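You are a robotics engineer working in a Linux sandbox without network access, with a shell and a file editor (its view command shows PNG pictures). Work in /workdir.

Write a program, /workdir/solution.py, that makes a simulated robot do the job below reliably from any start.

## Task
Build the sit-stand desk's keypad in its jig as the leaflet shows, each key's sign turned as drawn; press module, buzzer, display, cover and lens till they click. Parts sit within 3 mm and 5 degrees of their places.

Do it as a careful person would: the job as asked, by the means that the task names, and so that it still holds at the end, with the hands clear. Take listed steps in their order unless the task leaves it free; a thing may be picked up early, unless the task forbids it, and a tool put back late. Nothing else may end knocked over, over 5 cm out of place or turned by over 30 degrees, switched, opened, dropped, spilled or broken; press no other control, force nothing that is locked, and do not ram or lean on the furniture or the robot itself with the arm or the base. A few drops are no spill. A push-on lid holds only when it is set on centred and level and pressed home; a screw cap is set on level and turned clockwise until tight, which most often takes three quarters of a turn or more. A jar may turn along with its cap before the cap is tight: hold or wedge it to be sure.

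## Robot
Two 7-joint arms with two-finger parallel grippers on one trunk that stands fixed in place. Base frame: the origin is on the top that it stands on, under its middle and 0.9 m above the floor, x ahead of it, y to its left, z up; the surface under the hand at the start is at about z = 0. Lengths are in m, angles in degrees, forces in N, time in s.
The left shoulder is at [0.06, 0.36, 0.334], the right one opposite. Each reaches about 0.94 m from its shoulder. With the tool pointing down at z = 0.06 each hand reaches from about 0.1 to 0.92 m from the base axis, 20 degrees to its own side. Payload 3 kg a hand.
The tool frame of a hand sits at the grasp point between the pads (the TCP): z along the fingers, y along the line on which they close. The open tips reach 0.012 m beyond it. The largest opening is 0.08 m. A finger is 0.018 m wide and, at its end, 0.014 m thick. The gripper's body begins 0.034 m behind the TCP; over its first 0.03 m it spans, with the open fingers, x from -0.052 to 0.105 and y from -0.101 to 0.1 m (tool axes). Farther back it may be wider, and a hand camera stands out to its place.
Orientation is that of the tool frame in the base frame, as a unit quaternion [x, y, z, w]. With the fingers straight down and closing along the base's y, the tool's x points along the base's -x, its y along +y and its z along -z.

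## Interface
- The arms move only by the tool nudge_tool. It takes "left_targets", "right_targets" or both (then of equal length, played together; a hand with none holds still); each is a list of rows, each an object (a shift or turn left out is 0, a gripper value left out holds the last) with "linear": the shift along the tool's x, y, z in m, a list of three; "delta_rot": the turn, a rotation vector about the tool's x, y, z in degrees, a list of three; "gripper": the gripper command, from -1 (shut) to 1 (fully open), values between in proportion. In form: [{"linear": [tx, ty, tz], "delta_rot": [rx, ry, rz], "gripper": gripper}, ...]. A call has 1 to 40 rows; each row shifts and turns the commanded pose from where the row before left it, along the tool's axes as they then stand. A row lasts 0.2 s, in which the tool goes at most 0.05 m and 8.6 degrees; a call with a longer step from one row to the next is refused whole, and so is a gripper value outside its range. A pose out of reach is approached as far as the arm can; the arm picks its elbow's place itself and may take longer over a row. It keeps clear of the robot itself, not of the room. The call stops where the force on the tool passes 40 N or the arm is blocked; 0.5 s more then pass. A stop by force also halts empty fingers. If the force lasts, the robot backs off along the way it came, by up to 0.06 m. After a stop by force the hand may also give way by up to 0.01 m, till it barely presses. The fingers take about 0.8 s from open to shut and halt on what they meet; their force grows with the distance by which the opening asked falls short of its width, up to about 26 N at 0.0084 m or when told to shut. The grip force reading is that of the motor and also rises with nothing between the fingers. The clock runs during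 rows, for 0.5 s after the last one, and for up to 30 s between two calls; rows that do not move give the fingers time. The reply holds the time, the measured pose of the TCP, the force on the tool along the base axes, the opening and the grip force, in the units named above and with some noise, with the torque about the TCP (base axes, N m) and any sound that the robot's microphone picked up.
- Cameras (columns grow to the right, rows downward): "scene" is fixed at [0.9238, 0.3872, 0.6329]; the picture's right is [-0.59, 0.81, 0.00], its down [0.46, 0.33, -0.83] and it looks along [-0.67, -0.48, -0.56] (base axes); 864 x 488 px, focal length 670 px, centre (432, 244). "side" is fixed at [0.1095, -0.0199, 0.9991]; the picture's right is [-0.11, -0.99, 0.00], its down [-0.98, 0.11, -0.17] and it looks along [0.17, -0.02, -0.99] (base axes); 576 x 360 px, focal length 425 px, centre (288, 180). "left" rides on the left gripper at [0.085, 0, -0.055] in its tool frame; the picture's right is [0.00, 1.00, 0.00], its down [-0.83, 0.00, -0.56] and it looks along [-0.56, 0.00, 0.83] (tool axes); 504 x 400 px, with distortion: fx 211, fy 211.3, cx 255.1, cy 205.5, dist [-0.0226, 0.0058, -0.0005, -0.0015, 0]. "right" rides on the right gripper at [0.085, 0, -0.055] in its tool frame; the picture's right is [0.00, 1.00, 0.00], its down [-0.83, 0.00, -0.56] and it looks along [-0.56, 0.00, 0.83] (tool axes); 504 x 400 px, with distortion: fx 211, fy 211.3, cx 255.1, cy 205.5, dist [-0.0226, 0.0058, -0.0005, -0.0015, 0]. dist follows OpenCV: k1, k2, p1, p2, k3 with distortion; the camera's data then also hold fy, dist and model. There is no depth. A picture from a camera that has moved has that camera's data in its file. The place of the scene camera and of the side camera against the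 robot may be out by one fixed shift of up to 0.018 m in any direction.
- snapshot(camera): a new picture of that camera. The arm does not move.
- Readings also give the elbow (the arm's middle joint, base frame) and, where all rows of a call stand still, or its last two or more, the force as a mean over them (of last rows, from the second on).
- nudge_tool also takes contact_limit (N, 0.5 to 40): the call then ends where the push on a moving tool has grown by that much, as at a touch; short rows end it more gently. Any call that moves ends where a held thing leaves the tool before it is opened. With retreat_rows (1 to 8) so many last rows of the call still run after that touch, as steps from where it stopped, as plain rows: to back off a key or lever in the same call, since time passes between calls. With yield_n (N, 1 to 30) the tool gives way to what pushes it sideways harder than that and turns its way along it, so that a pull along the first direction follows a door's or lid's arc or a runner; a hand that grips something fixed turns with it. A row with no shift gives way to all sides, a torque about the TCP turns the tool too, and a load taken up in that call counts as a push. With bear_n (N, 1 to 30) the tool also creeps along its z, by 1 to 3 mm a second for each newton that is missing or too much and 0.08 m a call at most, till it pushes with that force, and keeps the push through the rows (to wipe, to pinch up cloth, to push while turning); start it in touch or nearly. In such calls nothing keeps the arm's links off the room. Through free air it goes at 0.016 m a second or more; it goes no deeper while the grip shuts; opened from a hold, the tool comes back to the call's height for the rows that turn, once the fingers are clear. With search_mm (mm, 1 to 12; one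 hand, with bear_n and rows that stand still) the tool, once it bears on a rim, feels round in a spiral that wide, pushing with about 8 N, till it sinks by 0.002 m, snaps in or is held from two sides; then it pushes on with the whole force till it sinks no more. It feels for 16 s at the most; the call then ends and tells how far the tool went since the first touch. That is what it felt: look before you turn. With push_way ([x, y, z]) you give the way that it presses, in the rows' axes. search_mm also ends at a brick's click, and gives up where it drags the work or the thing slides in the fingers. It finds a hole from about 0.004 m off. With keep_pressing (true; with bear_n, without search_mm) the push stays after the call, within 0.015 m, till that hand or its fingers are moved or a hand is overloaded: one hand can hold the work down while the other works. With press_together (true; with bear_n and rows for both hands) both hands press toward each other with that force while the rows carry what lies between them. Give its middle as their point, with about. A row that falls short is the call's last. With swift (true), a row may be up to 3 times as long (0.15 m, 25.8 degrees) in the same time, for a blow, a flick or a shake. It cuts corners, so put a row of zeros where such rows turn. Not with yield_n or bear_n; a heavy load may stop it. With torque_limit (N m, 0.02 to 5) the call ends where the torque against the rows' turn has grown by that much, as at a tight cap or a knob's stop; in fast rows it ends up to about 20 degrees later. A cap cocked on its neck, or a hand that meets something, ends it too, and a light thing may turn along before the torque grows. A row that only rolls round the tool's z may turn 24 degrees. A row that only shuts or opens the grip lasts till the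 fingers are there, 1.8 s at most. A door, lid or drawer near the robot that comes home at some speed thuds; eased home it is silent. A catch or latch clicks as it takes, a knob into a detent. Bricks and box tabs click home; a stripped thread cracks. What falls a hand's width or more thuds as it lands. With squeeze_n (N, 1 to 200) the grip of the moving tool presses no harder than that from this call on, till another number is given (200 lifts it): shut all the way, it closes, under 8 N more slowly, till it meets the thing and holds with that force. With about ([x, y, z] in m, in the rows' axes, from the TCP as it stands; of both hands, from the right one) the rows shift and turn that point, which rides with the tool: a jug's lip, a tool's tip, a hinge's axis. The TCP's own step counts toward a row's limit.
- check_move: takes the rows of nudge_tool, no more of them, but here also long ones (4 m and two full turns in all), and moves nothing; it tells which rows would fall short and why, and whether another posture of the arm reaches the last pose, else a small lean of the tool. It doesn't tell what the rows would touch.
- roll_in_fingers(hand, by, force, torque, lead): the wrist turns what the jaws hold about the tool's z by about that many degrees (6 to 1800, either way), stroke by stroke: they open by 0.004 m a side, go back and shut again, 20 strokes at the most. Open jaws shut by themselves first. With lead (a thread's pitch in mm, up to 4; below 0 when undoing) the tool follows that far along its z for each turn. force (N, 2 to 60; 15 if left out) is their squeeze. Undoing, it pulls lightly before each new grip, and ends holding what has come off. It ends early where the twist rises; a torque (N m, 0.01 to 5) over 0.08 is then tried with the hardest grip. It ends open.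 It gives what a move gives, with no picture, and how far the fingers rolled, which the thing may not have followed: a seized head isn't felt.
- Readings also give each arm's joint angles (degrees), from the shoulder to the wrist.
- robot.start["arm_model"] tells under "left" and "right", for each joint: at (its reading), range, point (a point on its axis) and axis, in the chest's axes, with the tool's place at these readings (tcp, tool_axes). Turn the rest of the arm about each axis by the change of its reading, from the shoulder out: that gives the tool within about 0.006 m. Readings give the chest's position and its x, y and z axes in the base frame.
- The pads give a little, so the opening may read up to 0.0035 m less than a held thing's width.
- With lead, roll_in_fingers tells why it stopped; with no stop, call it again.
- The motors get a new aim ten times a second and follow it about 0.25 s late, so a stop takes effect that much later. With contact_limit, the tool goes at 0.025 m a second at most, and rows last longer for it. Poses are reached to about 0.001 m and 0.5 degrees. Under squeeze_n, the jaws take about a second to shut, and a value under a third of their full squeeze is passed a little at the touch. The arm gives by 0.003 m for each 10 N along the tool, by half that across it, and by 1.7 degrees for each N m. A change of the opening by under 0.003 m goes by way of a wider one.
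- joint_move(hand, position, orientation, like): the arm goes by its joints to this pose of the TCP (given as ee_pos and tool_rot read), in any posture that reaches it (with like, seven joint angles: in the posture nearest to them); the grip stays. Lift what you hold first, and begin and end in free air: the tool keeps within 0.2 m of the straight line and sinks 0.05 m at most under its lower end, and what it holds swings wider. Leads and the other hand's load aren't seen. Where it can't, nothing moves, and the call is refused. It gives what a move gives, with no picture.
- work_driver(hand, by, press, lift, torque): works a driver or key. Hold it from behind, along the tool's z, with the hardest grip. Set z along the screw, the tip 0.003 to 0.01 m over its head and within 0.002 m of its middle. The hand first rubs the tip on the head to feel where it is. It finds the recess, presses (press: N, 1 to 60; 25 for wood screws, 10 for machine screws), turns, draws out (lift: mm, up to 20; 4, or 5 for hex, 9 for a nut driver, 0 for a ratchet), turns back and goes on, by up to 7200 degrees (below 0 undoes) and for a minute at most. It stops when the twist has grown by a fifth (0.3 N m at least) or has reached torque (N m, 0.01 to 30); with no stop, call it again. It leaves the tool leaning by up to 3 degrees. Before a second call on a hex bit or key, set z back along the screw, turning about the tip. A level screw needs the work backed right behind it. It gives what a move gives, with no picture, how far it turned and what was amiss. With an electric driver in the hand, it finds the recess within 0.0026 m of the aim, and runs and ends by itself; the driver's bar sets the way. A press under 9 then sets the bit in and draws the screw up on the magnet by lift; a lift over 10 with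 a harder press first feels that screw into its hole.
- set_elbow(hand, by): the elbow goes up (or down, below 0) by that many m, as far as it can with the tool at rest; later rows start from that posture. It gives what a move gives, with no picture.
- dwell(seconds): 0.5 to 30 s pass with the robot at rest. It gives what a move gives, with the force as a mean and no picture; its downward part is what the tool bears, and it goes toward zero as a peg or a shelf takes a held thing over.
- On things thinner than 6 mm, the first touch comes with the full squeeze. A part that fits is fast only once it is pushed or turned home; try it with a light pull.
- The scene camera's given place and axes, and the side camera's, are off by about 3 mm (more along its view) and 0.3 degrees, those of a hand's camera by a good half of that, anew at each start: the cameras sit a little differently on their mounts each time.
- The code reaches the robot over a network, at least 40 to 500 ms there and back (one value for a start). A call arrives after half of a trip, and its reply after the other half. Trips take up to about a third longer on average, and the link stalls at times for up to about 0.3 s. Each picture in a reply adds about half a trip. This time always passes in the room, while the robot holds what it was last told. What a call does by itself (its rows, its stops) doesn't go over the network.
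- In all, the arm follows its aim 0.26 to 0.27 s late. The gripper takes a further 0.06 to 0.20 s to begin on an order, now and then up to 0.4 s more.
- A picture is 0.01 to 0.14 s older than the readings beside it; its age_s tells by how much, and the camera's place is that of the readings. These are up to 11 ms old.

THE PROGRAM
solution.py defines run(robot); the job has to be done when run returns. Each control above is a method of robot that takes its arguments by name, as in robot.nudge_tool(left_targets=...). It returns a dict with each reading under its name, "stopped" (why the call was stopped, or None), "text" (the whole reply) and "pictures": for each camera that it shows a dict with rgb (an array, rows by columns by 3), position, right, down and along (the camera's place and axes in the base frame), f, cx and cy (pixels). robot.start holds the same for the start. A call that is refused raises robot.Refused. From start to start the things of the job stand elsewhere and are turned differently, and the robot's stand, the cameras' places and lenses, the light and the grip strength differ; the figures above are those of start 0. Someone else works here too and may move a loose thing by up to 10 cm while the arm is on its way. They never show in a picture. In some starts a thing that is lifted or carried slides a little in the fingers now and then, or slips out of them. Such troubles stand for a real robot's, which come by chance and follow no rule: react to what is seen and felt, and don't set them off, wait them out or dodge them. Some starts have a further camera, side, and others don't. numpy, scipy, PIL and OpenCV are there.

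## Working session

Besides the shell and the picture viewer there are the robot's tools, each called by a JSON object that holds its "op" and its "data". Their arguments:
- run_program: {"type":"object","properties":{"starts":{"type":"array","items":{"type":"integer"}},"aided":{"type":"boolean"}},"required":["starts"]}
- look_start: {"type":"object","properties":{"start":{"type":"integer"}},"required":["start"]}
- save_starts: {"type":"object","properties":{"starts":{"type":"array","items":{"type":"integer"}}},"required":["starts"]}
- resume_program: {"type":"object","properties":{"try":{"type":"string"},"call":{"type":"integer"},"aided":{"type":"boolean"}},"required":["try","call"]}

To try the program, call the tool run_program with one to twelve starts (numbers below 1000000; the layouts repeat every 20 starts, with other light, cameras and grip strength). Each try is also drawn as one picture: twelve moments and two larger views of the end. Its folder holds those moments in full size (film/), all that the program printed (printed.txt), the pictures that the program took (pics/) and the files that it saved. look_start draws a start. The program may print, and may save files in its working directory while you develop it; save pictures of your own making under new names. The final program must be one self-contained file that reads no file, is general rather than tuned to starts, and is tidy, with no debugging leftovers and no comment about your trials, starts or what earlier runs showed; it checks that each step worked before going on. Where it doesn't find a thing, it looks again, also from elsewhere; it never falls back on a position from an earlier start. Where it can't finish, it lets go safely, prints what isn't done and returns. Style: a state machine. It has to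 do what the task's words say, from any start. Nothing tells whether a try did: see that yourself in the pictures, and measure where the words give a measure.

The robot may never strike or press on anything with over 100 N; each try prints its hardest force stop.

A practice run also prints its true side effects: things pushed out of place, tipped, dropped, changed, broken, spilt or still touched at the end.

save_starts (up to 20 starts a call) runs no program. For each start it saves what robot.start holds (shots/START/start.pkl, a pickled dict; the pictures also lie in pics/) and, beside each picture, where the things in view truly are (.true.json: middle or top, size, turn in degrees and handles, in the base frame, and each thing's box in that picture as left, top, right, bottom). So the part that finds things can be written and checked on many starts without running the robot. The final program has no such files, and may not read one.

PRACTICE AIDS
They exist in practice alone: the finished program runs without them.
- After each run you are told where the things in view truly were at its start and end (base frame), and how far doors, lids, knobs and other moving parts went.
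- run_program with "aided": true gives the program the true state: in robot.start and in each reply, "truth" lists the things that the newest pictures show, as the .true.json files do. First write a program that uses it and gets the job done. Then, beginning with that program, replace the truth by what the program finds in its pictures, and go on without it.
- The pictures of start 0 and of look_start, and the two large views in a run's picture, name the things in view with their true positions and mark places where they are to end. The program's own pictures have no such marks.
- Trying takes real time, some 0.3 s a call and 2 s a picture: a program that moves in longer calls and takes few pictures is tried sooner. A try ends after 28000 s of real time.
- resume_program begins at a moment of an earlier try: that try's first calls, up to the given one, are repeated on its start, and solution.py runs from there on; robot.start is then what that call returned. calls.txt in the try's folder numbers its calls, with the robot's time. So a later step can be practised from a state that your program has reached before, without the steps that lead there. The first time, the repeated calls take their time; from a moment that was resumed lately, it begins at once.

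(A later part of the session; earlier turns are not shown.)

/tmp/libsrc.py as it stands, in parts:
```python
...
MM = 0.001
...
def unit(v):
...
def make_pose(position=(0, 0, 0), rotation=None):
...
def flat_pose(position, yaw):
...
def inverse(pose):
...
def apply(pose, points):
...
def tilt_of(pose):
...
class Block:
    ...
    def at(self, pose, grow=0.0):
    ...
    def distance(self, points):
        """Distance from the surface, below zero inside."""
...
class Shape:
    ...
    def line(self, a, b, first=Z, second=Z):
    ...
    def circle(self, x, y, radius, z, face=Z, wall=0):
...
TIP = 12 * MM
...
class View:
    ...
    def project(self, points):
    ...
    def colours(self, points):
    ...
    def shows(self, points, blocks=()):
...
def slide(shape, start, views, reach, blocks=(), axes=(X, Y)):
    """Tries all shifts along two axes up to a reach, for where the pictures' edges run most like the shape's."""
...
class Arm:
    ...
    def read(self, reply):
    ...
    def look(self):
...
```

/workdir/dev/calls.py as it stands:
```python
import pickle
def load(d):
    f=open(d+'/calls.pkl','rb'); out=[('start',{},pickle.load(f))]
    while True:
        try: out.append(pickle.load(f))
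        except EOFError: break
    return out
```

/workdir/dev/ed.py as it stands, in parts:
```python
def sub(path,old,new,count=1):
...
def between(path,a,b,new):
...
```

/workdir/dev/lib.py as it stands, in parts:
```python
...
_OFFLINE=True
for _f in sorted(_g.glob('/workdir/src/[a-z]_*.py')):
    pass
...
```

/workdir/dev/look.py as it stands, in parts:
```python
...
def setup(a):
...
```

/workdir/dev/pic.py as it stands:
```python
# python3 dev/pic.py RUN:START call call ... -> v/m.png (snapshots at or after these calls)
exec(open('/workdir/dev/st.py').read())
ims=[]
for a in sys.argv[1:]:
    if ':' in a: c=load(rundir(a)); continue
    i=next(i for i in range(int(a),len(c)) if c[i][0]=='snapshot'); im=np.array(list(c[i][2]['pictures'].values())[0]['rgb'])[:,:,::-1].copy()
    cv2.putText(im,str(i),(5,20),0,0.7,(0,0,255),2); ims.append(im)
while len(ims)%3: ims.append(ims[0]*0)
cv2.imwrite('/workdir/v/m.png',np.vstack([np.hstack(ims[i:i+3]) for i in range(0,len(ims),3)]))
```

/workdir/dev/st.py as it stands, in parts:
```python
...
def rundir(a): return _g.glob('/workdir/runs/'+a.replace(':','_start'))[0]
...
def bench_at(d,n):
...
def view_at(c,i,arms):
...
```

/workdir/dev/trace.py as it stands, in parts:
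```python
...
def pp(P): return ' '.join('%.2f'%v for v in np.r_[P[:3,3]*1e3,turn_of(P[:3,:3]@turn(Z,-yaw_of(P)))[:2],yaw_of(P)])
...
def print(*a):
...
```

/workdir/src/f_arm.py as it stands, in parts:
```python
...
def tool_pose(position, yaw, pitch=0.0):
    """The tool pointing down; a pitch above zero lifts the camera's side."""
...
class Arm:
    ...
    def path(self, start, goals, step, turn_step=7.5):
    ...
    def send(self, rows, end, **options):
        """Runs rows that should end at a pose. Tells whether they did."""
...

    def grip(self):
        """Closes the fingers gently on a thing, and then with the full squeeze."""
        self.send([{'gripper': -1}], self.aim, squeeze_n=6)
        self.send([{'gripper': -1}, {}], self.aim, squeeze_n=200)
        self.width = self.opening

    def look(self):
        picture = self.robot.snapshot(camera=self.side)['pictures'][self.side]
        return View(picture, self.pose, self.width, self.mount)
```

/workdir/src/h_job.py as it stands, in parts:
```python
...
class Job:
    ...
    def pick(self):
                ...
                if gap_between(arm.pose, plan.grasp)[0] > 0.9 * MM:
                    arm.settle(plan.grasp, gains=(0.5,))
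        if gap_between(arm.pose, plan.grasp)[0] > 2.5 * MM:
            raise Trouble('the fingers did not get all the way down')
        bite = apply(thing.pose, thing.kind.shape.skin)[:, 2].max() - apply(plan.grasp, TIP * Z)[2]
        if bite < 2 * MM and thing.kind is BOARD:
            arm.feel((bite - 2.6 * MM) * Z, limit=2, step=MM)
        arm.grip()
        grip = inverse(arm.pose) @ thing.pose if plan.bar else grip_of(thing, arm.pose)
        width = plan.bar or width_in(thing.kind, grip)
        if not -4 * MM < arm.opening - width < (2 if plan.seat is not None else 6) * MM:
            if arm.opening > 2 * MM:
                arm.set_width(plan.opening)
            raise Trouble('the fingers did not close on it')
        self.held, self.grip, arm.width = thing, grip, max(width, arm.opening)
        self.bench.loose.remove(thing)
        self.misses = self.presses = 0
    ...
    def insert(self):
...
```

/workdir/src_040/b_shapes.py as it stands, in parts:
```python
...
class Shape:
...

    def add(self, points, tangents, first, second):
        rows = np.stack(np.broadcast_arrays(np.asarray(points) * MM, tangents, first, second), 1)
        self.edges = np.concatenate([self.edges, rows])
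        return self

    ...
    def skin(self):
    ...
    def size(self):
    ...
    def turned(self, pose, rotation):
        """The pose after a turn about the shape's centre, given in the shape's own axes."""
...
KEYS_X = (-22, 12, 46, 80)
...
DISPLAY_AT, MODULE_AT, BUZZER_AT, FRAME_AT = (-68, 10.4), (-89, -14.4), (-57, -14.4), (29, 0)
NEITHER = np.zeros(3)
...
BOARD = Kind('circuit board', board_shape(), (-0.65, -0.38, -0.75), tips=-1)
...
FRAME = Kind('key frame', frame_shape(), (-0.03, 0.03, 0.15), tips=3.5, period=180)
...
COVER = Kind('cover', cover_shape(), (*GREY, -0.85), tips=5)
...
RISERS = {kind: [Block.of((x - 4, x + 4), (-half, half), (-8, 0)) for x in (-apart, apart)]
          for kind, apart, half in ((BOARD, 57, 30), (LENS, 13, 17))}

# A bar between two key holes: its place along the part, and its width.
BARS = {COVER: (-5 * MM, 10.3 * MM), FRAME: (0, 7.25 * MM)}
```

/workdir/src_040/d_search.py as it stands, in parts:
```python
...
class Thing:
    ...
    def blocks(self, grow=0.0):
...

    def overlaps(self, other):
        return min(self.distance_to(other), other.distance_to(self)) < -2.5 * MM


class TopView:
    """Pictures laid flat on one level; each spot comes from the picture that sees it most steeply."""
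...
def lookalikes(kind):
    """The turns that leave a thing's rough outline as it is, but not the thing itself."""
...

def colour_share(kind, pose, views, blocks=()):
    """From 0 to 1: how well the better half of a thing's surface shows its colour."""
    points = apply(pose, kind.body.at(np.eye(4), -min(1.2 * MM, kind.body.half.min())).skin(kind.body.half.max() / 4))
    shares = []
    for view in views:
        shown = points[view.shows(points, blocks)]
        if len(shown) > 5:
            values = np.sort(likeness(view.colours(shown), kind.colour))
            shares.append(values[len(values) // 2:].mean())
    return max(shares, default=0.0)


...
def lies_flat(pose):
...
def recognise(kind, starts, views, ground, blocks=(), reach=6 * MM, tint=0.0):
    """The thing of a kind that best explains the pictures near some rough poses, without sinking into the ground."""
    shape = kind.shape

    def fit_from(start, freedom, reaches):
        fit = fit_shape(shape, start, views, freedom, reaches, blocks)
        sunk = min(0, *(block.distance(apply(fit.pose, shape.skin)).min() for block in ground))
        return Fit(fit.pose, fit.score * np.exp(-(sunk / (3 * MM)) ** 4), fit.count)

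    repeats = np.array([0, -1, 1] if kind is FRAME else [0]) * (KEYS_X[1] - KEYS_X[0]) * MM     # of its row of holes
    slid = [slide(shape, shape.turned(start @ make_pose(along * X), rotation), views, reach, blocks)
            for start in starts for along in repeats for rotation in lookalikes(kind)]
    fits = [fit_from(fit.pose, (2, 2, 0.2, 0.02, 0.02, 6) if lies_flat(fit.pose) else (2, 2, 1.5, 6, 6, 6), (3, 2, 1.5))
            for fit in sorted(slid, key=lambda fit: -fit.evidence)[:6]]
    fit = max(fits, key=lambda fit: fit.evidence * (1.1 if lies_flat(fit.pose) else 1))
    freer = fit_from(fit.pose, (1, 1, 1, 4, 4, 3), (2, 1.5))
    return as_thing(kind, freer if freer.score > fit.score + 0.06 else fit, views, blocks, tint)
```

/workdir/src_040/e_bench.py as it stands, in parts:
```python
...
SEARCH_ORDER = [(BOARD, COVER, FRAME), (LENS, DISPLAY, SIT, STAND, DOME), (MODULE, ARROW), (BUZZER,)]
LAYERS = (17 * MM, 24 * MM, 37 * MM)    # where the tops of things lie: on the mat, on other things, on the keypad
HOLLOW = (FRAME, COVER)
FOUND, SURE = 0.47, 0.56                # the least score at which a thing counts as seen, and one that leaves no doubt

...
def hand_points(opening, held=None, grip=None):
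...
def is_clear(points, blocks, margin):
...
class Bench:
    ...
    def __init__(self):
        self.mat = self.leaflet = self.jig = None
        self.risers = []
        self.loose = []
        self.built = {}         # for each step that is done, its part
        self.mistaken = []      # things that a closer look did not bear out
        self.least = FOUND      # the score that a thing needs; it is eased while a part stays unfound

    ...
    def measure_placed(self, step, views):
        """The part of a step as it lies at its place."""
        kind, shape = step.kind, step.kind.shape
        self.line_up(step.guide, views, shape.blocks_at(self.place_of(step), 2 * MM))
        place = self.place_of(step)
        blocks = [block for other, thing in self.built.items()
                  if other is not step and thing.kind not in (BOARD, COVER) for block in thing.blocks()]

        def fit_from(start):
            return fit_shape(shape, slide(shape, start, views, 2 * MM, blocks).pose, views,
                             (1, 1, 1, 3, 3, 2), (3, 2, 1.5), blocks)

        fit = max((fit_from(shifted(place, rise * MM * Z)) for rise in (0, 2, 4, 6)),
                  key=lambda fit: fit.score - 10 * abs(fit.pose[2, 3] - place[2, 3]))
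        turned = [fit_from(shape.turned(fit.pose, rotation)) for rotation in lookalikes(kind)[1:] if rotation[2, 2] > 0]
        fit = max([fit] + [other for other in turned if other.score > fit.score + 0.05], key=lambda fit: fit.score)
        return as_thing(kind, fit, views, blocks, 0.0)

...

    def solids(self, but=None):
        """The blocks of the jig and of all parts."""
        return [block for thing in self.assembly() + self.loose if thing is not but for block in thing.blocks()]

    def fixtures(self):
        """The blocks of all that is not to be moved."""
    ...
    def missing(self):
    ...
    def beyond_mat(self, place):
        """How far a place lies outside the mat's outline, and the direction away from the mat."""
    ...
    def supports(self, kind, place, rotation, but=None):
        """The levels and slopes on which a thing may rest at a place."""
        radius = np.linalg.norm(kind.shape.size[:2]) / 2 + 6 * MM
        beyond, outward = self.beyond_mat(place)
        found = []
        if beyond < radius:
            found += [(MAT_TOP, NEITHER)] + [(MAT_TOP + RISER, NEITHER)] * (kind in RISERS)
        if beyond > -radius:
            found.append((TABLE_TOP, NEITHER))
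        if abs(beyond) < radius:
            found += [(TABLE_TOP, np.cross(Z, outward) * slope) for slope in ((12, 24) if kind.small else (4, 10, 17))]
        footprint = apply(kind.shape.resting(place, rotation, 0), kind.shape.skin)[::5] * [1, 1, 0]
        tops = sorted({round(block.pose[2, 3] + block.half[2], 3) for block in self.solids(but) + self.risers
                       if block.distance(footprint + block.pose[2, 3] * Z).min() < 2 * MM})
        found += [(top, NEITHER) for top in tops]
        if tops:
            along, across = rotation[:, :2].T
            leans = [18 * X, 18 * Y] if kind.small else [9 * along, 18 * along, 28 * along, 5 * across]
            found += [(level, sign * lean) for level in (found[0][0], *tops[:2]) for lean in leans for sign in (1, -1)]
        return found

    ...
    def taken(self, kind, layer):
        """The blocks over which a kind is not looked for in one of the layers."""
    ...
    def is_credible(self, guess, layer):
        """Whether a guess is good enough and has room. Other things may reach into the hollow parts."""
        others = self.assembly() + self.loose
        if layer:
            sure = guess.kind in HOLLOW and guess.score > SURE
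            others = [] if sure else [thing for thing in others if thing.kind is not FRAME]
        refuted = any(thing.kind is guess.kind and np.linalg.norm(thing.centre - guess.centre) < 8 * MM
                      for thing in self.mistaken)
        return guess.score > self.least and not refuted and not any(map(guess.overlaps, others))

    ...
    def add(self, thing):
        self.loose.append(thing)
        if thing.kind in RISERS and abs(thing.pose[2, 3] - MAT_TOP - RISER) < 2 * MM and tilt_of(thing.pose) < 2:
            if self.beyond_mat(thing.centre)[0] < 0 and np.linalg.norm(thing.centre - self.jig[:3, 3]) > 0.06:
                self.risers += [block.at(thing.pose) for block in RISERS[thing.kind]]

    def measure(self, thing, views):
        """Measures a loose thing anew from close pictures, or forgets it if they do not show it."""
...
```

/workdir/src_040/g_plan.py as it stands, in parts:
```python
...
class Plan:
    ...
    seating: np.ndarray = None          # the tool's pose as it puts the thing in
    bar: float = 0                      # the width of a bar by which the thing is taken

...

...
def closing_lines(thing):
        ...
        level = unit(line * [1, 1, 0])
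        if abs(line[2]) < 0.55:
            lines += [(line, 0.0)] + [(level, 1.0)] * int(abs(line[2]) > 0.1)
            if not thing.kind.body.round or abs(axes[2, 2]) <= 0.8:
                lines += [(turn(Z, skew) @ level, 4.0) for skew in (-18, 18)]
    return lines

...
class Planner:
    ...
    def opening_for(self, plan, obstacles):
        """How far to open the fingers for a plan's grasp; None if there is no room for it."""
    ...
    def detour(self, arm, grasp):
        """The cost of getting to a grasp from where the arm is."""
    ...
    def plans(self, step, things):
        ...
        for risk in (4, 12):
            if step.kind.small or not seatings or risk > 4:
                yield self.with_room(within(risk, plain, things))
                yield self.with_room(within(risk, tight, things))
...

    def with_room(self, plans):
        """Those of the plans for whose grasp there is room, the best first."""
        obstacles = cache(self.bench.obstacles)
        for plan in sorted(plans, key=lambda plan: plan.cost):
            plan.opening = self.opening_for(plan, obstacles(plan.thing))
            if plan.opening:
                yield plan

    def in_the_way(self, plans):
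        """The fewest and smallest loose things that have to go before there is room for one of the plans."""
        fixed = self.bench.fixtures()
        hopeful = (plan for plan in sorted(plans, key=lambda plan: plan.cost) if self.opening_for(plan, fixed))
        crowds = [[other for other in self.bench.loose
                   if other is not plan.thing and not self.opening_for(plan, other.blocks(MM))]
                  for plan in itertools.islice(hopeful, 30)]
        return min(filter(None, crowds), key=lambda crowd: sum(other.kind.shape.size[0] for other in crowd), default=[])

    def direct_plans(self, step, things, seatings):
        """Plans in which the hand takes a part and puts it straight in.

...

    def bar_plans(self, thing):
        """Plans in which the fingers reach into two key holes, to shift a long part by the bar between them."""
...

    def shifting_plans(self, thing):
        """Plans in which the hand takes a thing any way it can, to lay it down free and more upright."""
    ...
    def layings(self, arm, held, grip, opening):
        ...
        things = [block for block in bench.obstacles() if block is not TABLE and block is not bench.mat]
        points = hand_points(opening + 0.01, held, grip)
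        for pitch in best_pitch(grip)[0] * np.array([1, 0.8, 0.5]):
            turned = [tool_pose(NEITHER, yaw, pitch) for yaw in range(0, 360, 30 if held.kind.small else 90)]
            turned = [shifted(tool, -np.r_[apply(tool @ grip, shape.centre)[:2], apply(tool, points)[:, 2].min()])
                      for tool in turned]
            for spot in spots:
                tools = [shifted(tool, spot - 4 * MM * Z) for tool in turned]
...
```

View /workdir/v/m.png

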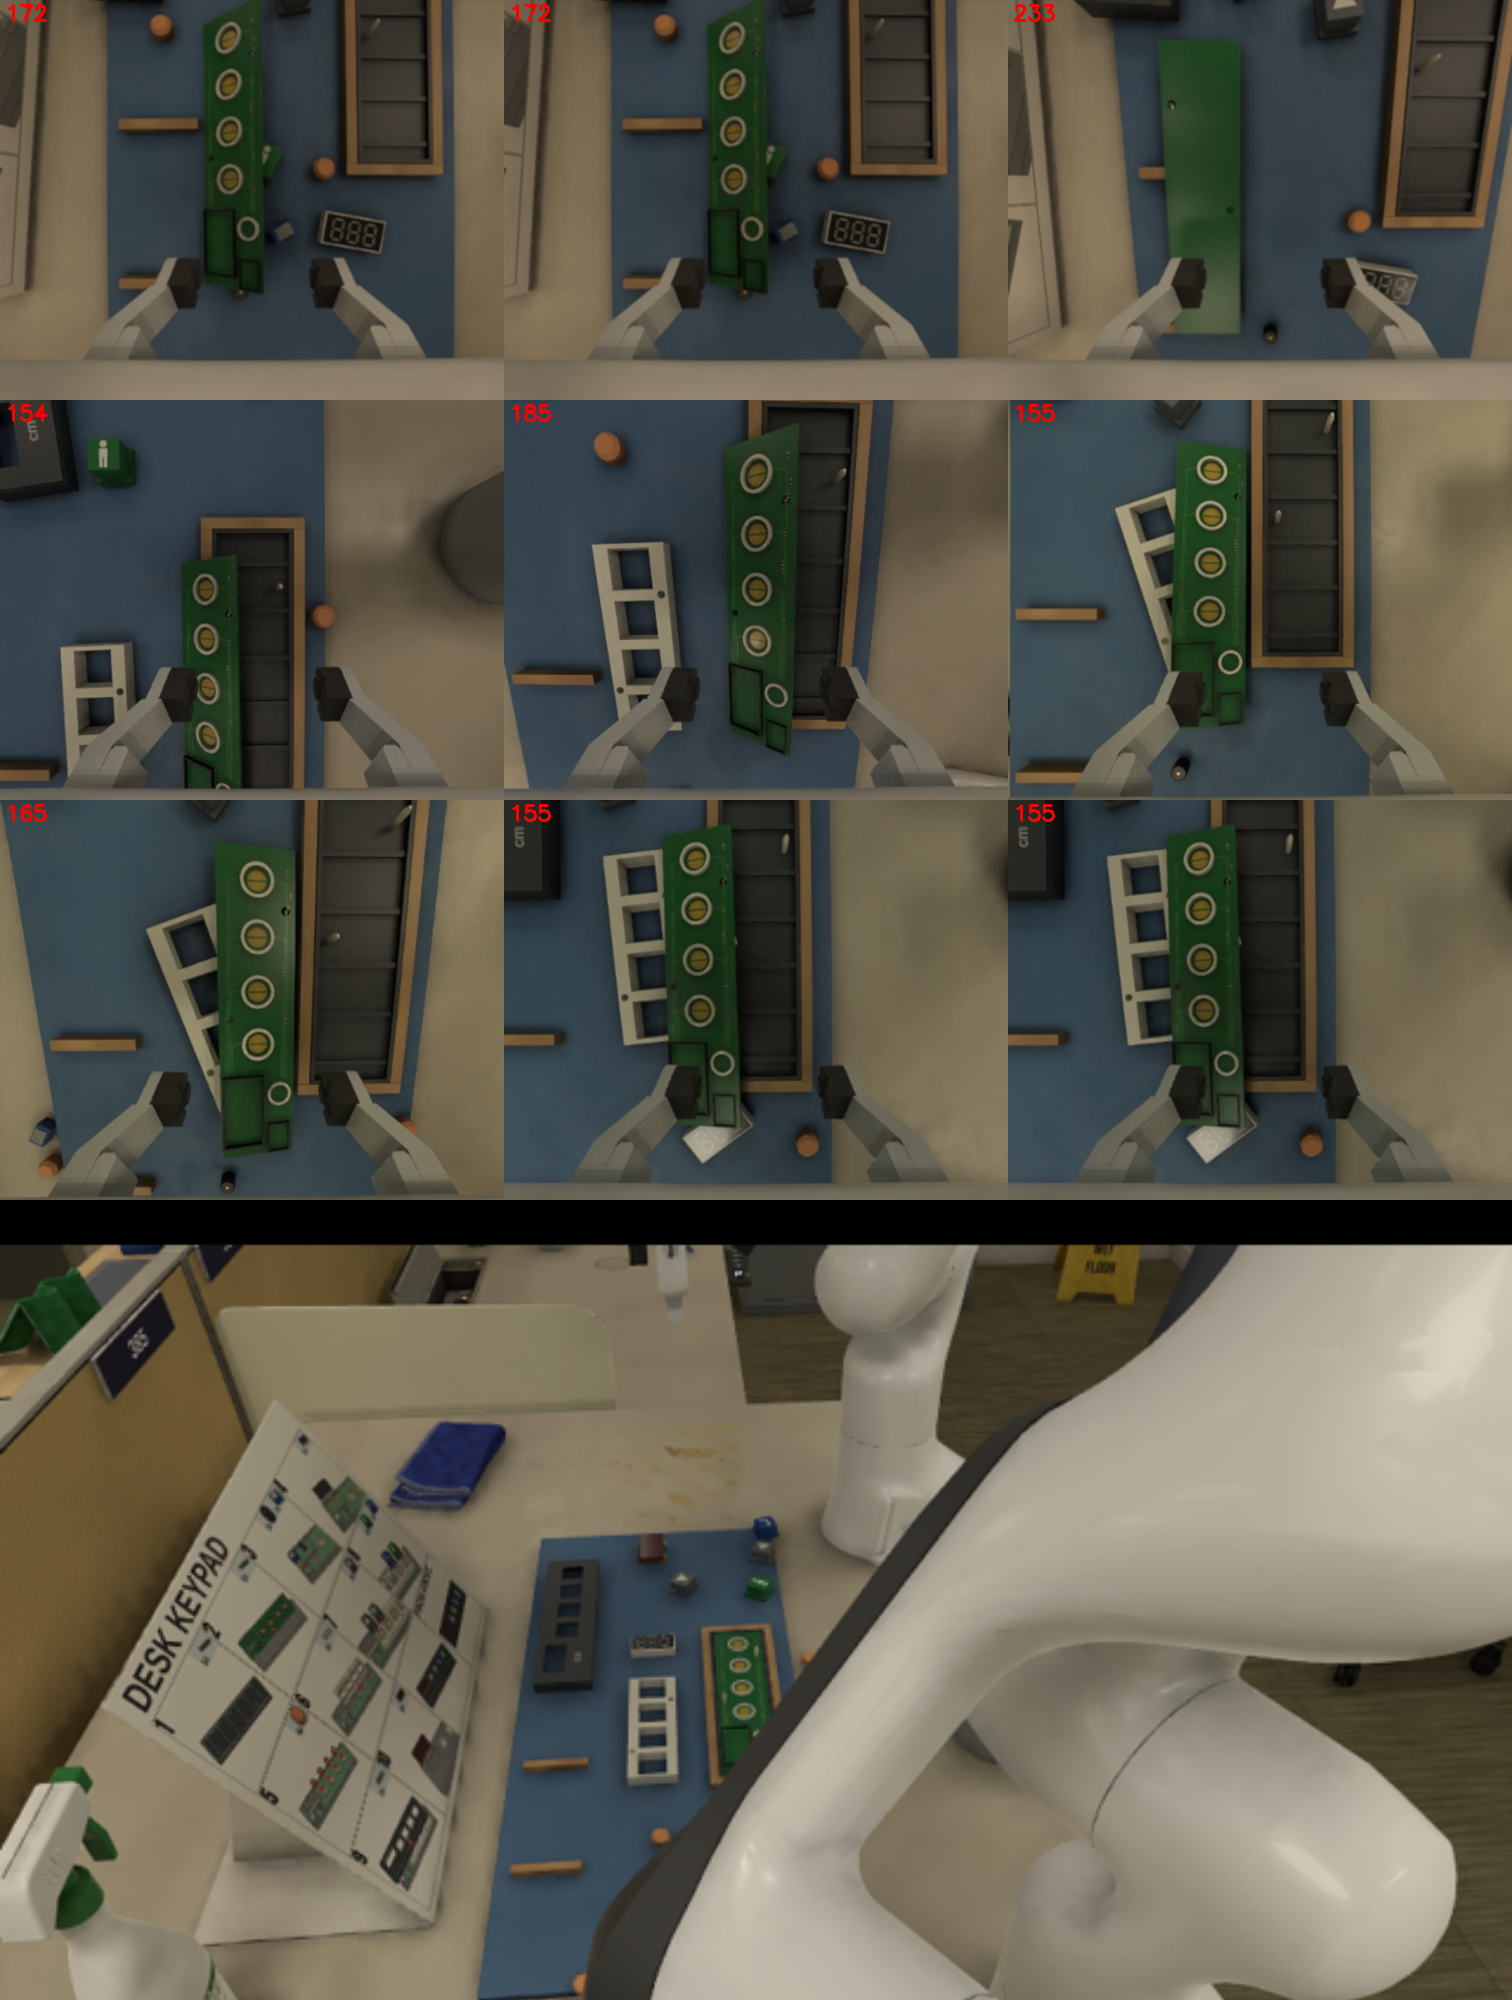

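```bash
cd /workdir; python3 dev/pic.py 040:97 220 226 545 040:99 561 566 580; python3 - <<'EOF'
import cv2,numpy as np,json,glob
for s in range(20):
    seen={}
    for f in glob.glob(f'/workdir/shots/{s}/pics/*.true.json'):
        T=json.load(open(f)); T=T if isinstance(T,list) else T.get('things',T)
        for t in T:
            if not any(k in t['name'] for k in ('key','circuit','module','buzzer','display','cover','jig','riser','shell')): seen[t['name']]=(np.round(np.array(t.get('centre',t.get('top',[0])))*1e3).astype(int).tolist(),np.round(np.array(t.get('size',[0]))*1e3).astype(int).tolist())
    print(s,seen)
EOF
python3 dev/cl.py 040:97 570 573
```

```text
0 {'spray bottle trigger': ([689, 221, 225], [0])}
1 {'spray bottle trigger': ([730, 375, 225], [0])}
2 {}
3 {'spray bottle trigger': ([699, 338, 225], [0])}
4 {}
5 {'spray bottle trigger': ([703, 368, 225], [0])}
6 {'spray bottle trigger': ([671, 258, 225], [0])}
7 {'spray bottle trigger': ([707, 340, 225], [0])}
8 {}
9 {}
10 {'spray bottle trigger': ([617, 383, 225], [0])}
11 {'spray bottle': ([657, 332, 135], [111, 58, 270])}
12 {'spray bottle trigger': ([723, 270, 225], [0])}
13 {'spray bottle trigger': ([613, 467, 225], [0])}
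14 {'spray bottle trigger': ([670, 356, 225], [0])}
15 {'spray bottle trigger': ([716, 231, 225], [0])}
16 {'spray bottle trigger': ([664, 302, 225], [0])}
17 {'spray bottle trigger': ([667, 262, 225], [0])}
18 {'spray bottle trigger': ([709, 370, 225], [0])}
19 {'spray bottle trigger': ([690, 330, 225], [0])}
570 check 33 every row is in reach
571 check 34 every row is in reach
572 nudge l 34   t1022.5 372.50 512.00 74.80 4.99 -0.14 70.12 F [-0.8, -0.2, 1.6] M [0.11, -0.11, -0.01] o25.1 0.0 [-32, 4, 2, 165, -29, 9, 68] stopped in row 30 (left hand): the force on the to 
573 nudge l 1   t1023.6 372.50 511.50 73.80 4.68 -0.07 70.44 F [-0.9, 0.0, 0.1] M [0.03, -0.06, -0.01] o25.1 0.0 [-33, 5, 3, 165, -27, 9, 67]  
```

View /workdir/v/m.png

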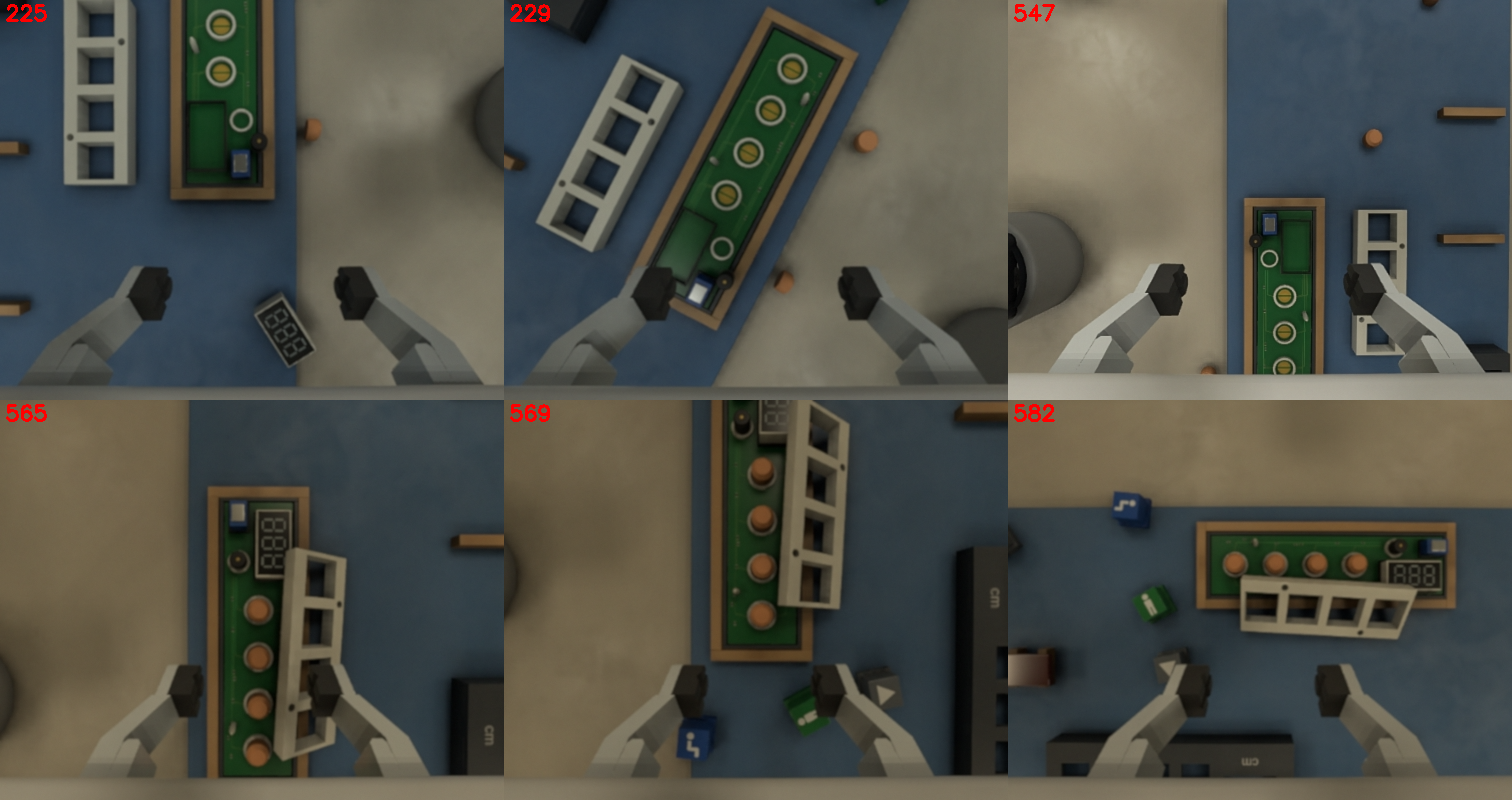

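```bash
cd /workdir; python3 - <<'EOF'
exec(open('/workdir/dev/st.py').read())
d=rundir('040:97'); c=load(d); b,arms=bench_at(d,560)
idx=[i for i in range(490,570) if c[i][0]=='snapshot' and c[i][1]['camera']=='left']
print(idx); print(pp(b.leaflet.pose),b.leaflet.half, pp(b.mat.pose), b.mat.half)
ims=[]
for i in (idx[0],idx[-1]):
    v=view_at(c,i,arms); im=v.rgb[:,:,::-1].astype(np.uint8).copy()
    for p in ([.309,.508,0],[.372,.512,0],[.468,.477,0]):
        u=v.project(np.array([p]))[0]; cv2.circle(im,(int(u[0]),int(u[1])),4,(0,0,255),1)
    ims.append(im)
s=np.array(c[0]['pictures']['left']['rgb'] if isinstance(c[0],dict) else c[0][2]['pictures']['left']['rgb'])[:,:,::-1]
cv2.imwrite('v/m.png',np.hstack(ims+[s]))
EOF
```

```text
[535, 539, 543, 547, 551, 555, 559, 563, 567]
639.56 -30.60 114.22 -0.59 29.69 1.14 [0.05       0.21250375 0.16      ] 335.25 -50.25 -991.00 0.00 0.00 90.00 [0.311625 0.140625 1.      ]
```

View /workdir/v/m.png

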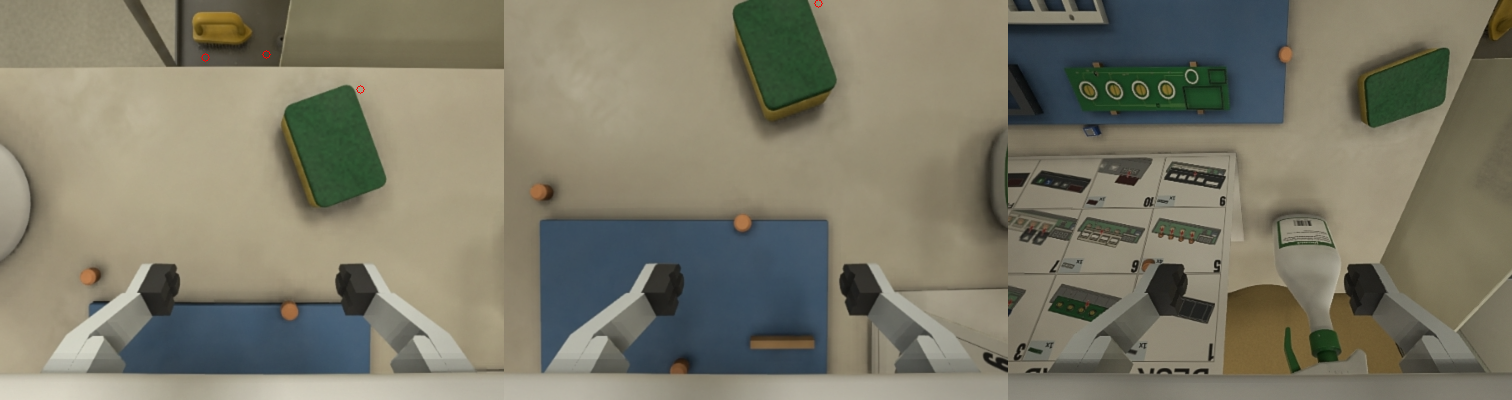

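```bash
cd /workdir; python3 - <<'EOF'
exec(open('/workdir/dev/look.py').read().split("rows=[]")[0])
ims=[]
for a in ('040:97','040:100','040:102','039:93','038:76','040:99'):
    try: d,c,b,arms,V,truth=setup(a)
    except Exception as e: print(a,e); continue
    xs,ys=np.arange(0.7,0.0,-0.003),np.arange(0.85,-0.85,-0.003)
    P=np.stack(np.broadcast_arrays(xs[:,None],ys[None],0.0),-1); im=np.zeros(P.shape); st=np.zeros(P.shape[:2])
    for v in V:
        s=v.shows(P)*unit(v.eye-P)[...,2]; k=s>st; im[k]=(v.colours(P)*150)[k]; st[k]=s[k]
    im=np.clip(im,0,255).astype(np.uint8)[:,:,::-1].copy()
    for y in np.arange(-.8,.81,.1): u=int((0.85-y)/0.003); cv2.line(im,(u,0),(u,8),(0,0,255)); cv2.putText(im,'%.1f'%y,(u-12,20),0,0.35,(0,0,255))
    u=int((0.7-0.4)/0.003); cv2.line(im,(0,u),(20,u),(0,0,255))
    print(a,pp(b.mat.pose),b.mat.half); ims.append(im)
ims+= [ims[0]*0]*(len(ims)%2)
cv2.imwrite('v/m.png',np.vstack([np.hstack(ims[i:i+2]) for i in range(0,len(ims),2)]))
EOF
```

```text
040:97 335.25 -50.25 -991.00 0.00 0.00 90.00 [0.311625 0.140625 1.      ]
040:100 335.25 -50.25 -991.00 0.00 0.00 0.00 [0.14062498 0.31162495 1.        ]
040:102 285.75 99.00 -991.00 0.00 0.00 90.00 [0.310875 0.140625 1.      ]
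039:93 list index out of range
038:76 list index out of range
040:99 335.25 50.25 -991.00 0.00 0.00 90.00 [0.311625 0.140625 1.      ]
```

View /workdir/v/m.png

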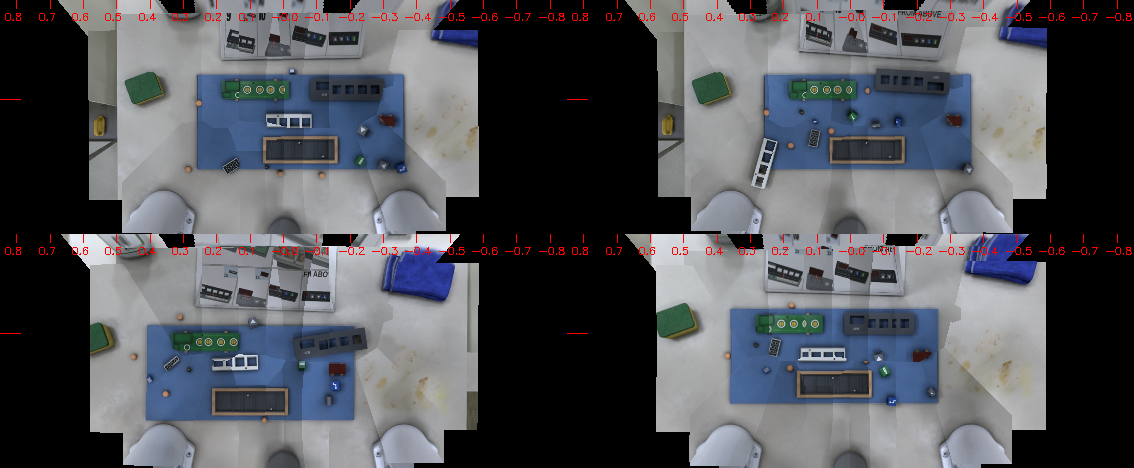

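```bash
cd /workdir; cat dev/ed.py; cat > /tmp/e1.py <<'EOF'
import sys; sys.path.insert(0,'/workdir/dev')
from ed import *
B,D,E,F,G,H=['/workdir/src/'+n for n in ('b_shapes.py','d_search.py','e_bench.py','f_arm.py','g_plan.py','h_job.py')]
sub(B,'''# A bar between two key holes: its place along the part, and its width.
BARS = {COVER: (-5 * MM, 10.3 * MM), FRAME: (0, 7.25 * MM)}''','''# By what a long part can be lifted when its sides are out of reach: a bar between two key holes, or a dome's ring.
# Each handle has its place along the part, the yaw of the fingers, the height of their tips, and its width (mm).
HANDLES = {COVER: [(-5, 90, 5, 10.3)], FRAME: [(0, 90, 3.5, 7.25)], BOARD: [(x, 0, 2, 21.1) for x in KEYS_X[:2]]}''')
# twins
sub(D,'''def colour_share(''','''@cache
def twins(kind):
    """The shifts and turns of a long part after which its row of key places looks much the same."""
    middle, pitch = make_pose(X * MM * FRAME_AT[0] * (kind is not FRAME)), (KEYS_X[1] - KEYS_X[0]) * MM
    return [middle @ flat_pose(X * along * pitch, yaw) @ inverse(middle)
            for along in (0, -1, 1) for yaw in range(0, 360, 540 - kind.period)][1:] if not kind.small else []


def colour_share(''')
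sub(D,'''range(0, 360, 540 - kind.period)][1:] if not kind.small else []''','''(0, 180)[:kind.period // 180]][1:] if not kind.small else []''')
between(D,'''    repeats = np.array(''','''    freer = ''','''    def best_of(slid):
        fits = [fit_from(fit.pose, (2, 2, 0.2, 0.02, 0.02, 6) if lies_flat(fit.pose) else (2, 2, 1.5, 6, 6, 6),
                         (3, 2, 1.5)) for fit in sorted(slid, key=lambda fit: -fit.evidence)[:6]]
        return max(fits, key=lambda fit: fit.evidence * (1.1 if lies_flat(fit.pose) else 1))

    fit = best_of(slide(shape, shape.turned(start, rotation), views, reach, blocks)
                  for start in starts for rotation in lookalikes(kind))
    if not kind.small:
        others = [start @ twin for start in (fit.pose, *starts[:3]) for twin in twins(kind)]
        fit = max(fit, best_of(slide(shape, start, views, reach, blocks) for start in others),
                  key=lambda fit: fit.evidence)
''')
sub(D,'''    def overlaps(self, other):''','''    def lies_on(self, other):
        """Whether the other thing would lift or tip this one as it rises."""
        body = other.kind.body.at(other.pose)
        points = body.at(np.eye(4), -np.minimum(body.half, 2 * MM)).skin(4 * MM)
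        points = np.concatenate([points + rise * MM * Z for rise in range(3, 24, 3)])
        points = points[body.distance(points) > 2.5 * MM]
        return any(block.distance(points).min() < 0 for block in self.blocks(MM))

    def overlaps(self, other):''')
sub(E,'''        turned = [fit_from(shape.turned(fit.pose, rotation)) for rotation in lookalikes(kind)[1:] if rotation[2, 2] > 0]
        fit = max([fit] + [other for other in turned if other.score > fit.score + 0.05], key=lambda fit: fit.score)''',
'''        others = [fit_from(shape.turned(fit.pose, rotation)) for rotation in lookalikes(kind)[1:] if rotation[2, 2] > 0]
        others += [fit_from(fit.pose @ twin) for twin in twins(kind)]
        fit = max([fit] + [other for other in others if other.score > fit.score + 0.05], key=lambda fit: fit.score)''')
sub(E,'[9 * along, 18 * along, 28 * along, 5 * across]','[5 * across, *np.outer((9, 18, 28, 39), along)]')
between(E,'''        refuted = any(''','''    def add(self''','''        doubtful = self.beyond_mat(guess.centre)[0] > 0.14 or any(
            thing.kind is guess.kind and np.linalg.norm(thing.centre - guess.centre) < 8 * MM for thing in self.mistaken)
        return guess.score > (CERTAIN if doubtful else self.least) and not any(map(guess.overlaps, others))

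    def search(self, views, layers=(0, 1, 2)):
        """Looks for the missing parts, and adds those that it finds."""
        tops = {layer: TopView(views, LAYERS[layer]) for layer in layers}
        for group in SEARCH_ORDER:
            wanted, guesses = Counter(kind for kind in self.missing() if kind in group), []
            for layer, (kind, count) in itertools.product(layers, wanted.items()):
                found = self.guesses(kind, count + 1 + 2 * kind.small, views, tops[layer], self.taken(kind, layer))
                guesses += [(guess, layer) for guess in found]
            for guess, layer in sorted(guesses, key=lambda pair: 0.03 * pair[1] - pair[0].score):
                if guess.kind in self.missing() and self.is_credible(guess, layer):
                    self.add(guess)

''')
sub(E,'''FOUND, SURE = 0.47, 0.56                # the least score at which a thing counts as seen, and one that leaves no doubt''',
'''FOUND, SURE, CERTAIN = 0.47, 0.56, 0.66     # scores from which a thing counts as seen, the less likely its place''')
sub(E,'''        self.risers = []
''','''        self.risers = []
        self.stands = {}        # for each kind that is laid out on risers, its pose on them
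''')
sub(E,'''                self.risers += [block.at(thing.pose) for block in RISERS[thing.kind]]
''','''                self.risers += [block.at(thing.pose) for block in RISERS[thing.kind]]
                self.stands.setdefault(thing.kind, thing.pose)
''')
sub(E,'''    def solids(self, but=None):''','''    def things_on(self, thing):
        return [other for other in self.loose if other is not thing and other.lies_on(thing)]

    def solids(self, but=None):''')
EOF
python3 /tmp/e1.py; sed -n '/^def twins/,/^def colour/p;/^def recognise/,$p' src/d_search.py
```

```text
def sub(path,old,new,count=1):
    s=open(path).read(); assert s.count(old)>=1,(path,old); open(path,'w').write(s.replace(old,new,count))
def between(path,a,b,new):
    s=open(path).read(); i=s.index(a); j=s.index(b,i+1) if b else len(s); open(path,'w').write(s[:i]+new+s[j:])
def twins(kind):
    """The shifts and turns of a long part after which its row of key places looks much the same."""
    middle, pitch = make_pose(X * MM * FRAME_AT[0] * (kind is not FRAME)), (KEYS_X[1] - KEYS_X[0]) * MM
    return [middle @ flat_pose(X * along * pitch, yaw) @ inverse(middle)
            for along in (0, -1, 1) for yaw in (0, 180)[:kind.period // 180]][1:] if not kind.small else []


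def colour_share(kind, pose, views, blocks=()):
def recognise(kind, starts, views, ground, blocks=(), reach=6 * MM, tint=0.0):
    """The thing of a kind that best explains the pictures near some rough poses, without sinking into the ground."""
    shape = kind.shape

    def fit_from(start, freedom, reaches):
        fit = fit_shape(shape, start, views, freedom, reaches, blocks)
        sunk = min(0, *(block.distance(apply(fit.pose, shape.skin)).min() for block in ground))
        return Fit(fit.pose, fit.score * np.exp(-(sunk / (3 * MM)) ** 4), fit.count)

    def best_of(slid):
        fits = [fit_from(fit.pose, (2, 2, 0.2, 0.02, 0.02, 6) if lies_flat(fit.pose) else (2, 2, 1.5, 6, 6, 6),
                         (3, 2, 1.5)) for fit in sorted(slid, key=lambda fit: -fit.evidence)[:6]]
        return max(fits, key=lambda fit: fit.evidence * (1.1 if lies_flat(fit.pose) else 1))

    fit = best_of(slide(shape, shape.turned(start, rotation), views, reach, blocks)
                  for start in starts for rotation in lookalikes(kind))
    if not kind.small:
        others = [start @ twin for start in (fit.pose, *starts[:3]) for twin in twins(kind)]
        fit = max(fit, best_of(slide(shape, start, views, reach, blocks) for start in others),
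                  key=lambda fit: fit.evidence)
    freer = fit_from(fit.pose, (1, 1, 1, 4, 4, 3), (2, 1.5))
    return as_thing(kind, freer if freer.score > fit.score + 0.06 else fit, views, blocks, tint)
```

```bash
cd /workdir; cat > /tmp/e2.py <<'EOF'
import sys; sys.path.insert(0,'/workdir/dev')
from ed import *
B,D,E,F,G,H=['/workdir/src/'+n for n in ('b_shapes.py','d_search.py','e_bench.py','f_arm.py','g_plan.py','h_job.py')]
sub(D,'''        others = [start @ twin for start in (fit.pose, *starts[:3]) for twin in twins(kind)]
        fit = max(fit, best_of(slide(shape, start, views, reach, blocks) for start in others),
                  key=lambda fit: fit.evidence)
''','''        other = best_of(slide(shape, fit.pose @ twin, views, reach, blocks) for twin in twins(kind))
        fit = max(fit, other, key=lambda fit: fit.evidence)
''')
sub(G,"    bar: float = 0                      # the width of a bar by which the thing is taken","    handle: float = 0                   # the width of the handle by which the thing is taken, if any")
for p in (G,H):
    s=open(p).read().replace('plan.bar','plan.handle').replace('bar_plans','handle_plans'); open(p,'w').write(s)
sub(G,'''        if abs(line[2]) < 0.55:
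            lines += [(line, 0.0)] + [(level, 1.0)] * int(abs(line[2]) > 0.1)
''','''        if abs(line[2]) < 0.55:
            lines.append((line, 0.0))
        if abs(line[2]) < 0.55 and thing.kind is not BOARD:     # which is so thin that it would fold up
            lines += [(level, 1.0)] * int(abs(line[2]) > 0.1)
''')
between(G,'    def handle_plans(','    def shifting_plans','''    def handle_plans(self, thing):
        """Plans in which the fingers come down on a long part's face, and take it by a handle there."""
        plans = []
        for (at, yaw, tips, width), more, arm in itertools.product(HANDLES.get(thing.kind, ()), (0, 180), self.arms):
            grasp = thing.pose @ tool_pose((at * MM, 0, tips * MM + TIP), yaw + more)
            strain = arm.strain(grasp, (width + 11) * MM)
            plans.append(Plan(arm, thing, grasp, strain + self.detour(arm, grasp), strain, (11,), handle=width * MM))
        return plans if tilt_of(thing.pose) < 50 else []

''')
sub(G,'''            if step.kind.small or not seatings or risk > 4:
''','''            if step.kind.small or not seatings or risk > 4 or any(tilt_of(thing.pose) > 5 for thing in things):
''')
between(G,'    def with_room(','    def direct_plans','''    def with_room(self, plans):
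        """Those of the plans for whose grasp there is room, the best first."""
        obstacles, things_on = cache(self.bench.obstacles), cache(self.bench.things_on)
        for plan in sorted(plans, key=lambda plan: plan.cost):
            plan.opening = not things_on(plan.thing) and self.opening_for(plan, obstacles(plan.thing))
            if plan.opening:
                yield plan

    def in_the_way(self, plans):
        """The fewest and smallest loose things that have to go before there is room for one of the plans."""
        fixed, things_on = self.bench.fixtures(), cache(self.bench.things_on)
        hopeful = (plan for plan in sorted(plans, key=lambda plan: plan.cost) if self.opening_for(plan, fixed))
        crowds = [[other for other in self.bench.loose if other is not plan.thing
                   and (other in things_on(plan.thing) or not self.opening_for(plan, other.blocks(MM)))]
                  for plan in itertools.islice(hopeful, 30)]
        return min(filter(None, crowds), default=[],
                   key=lambda crowd: sum(other.kind.shape.size[0] + len(things_on(other)) for other in crowd))

''')
sub(G,'''        points = hand_points(opening + 0.01, held, grip)
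        for pitch in best_pitch''','''        points = hand_points(opening + 0.01, held, grip)
        if held.kind in bench.stands and not held.kind.small:
            tools = [bench.stands[held.kind] @ flat_pose(NEITHER, yaw) @ inverse(grip) for yaw in (0, 180)]
            yield from sorted((tool for tool in tools if is_clear(apply(tool, points) + 5 * MM * Z, things, 3 * MM)),
                              key=arm.effort)
        for pitch in best_pitch''')
between(F,'    def grip(self):','    def look(self)','''    def grip(self, width):
        """Closes the fingers gently, and with the full squeeze if they have met a thing of some width."""
        self.send([{'gripper': -1}], self.aim, squeeze_n=6)
        self.send([{'gripper': -1} if self.opening > width - 4 * MM else {}, {}], self.aim, squeeze_n=200)
        self.width = self.opening

''')
EOF
python3 /tmp/e2.py; grep -n "squeeze_n" src/*.py
```

```text
src/f_arm.py:223:        self.send([{'gripper': -1}], self.aim, squeeze_n=6)
src/f_arm.py:224:        self.send([{'gripper': -1} if self.opening > width - 4 * MM else {}, {}], self.aim, squeeze_n=200)
```

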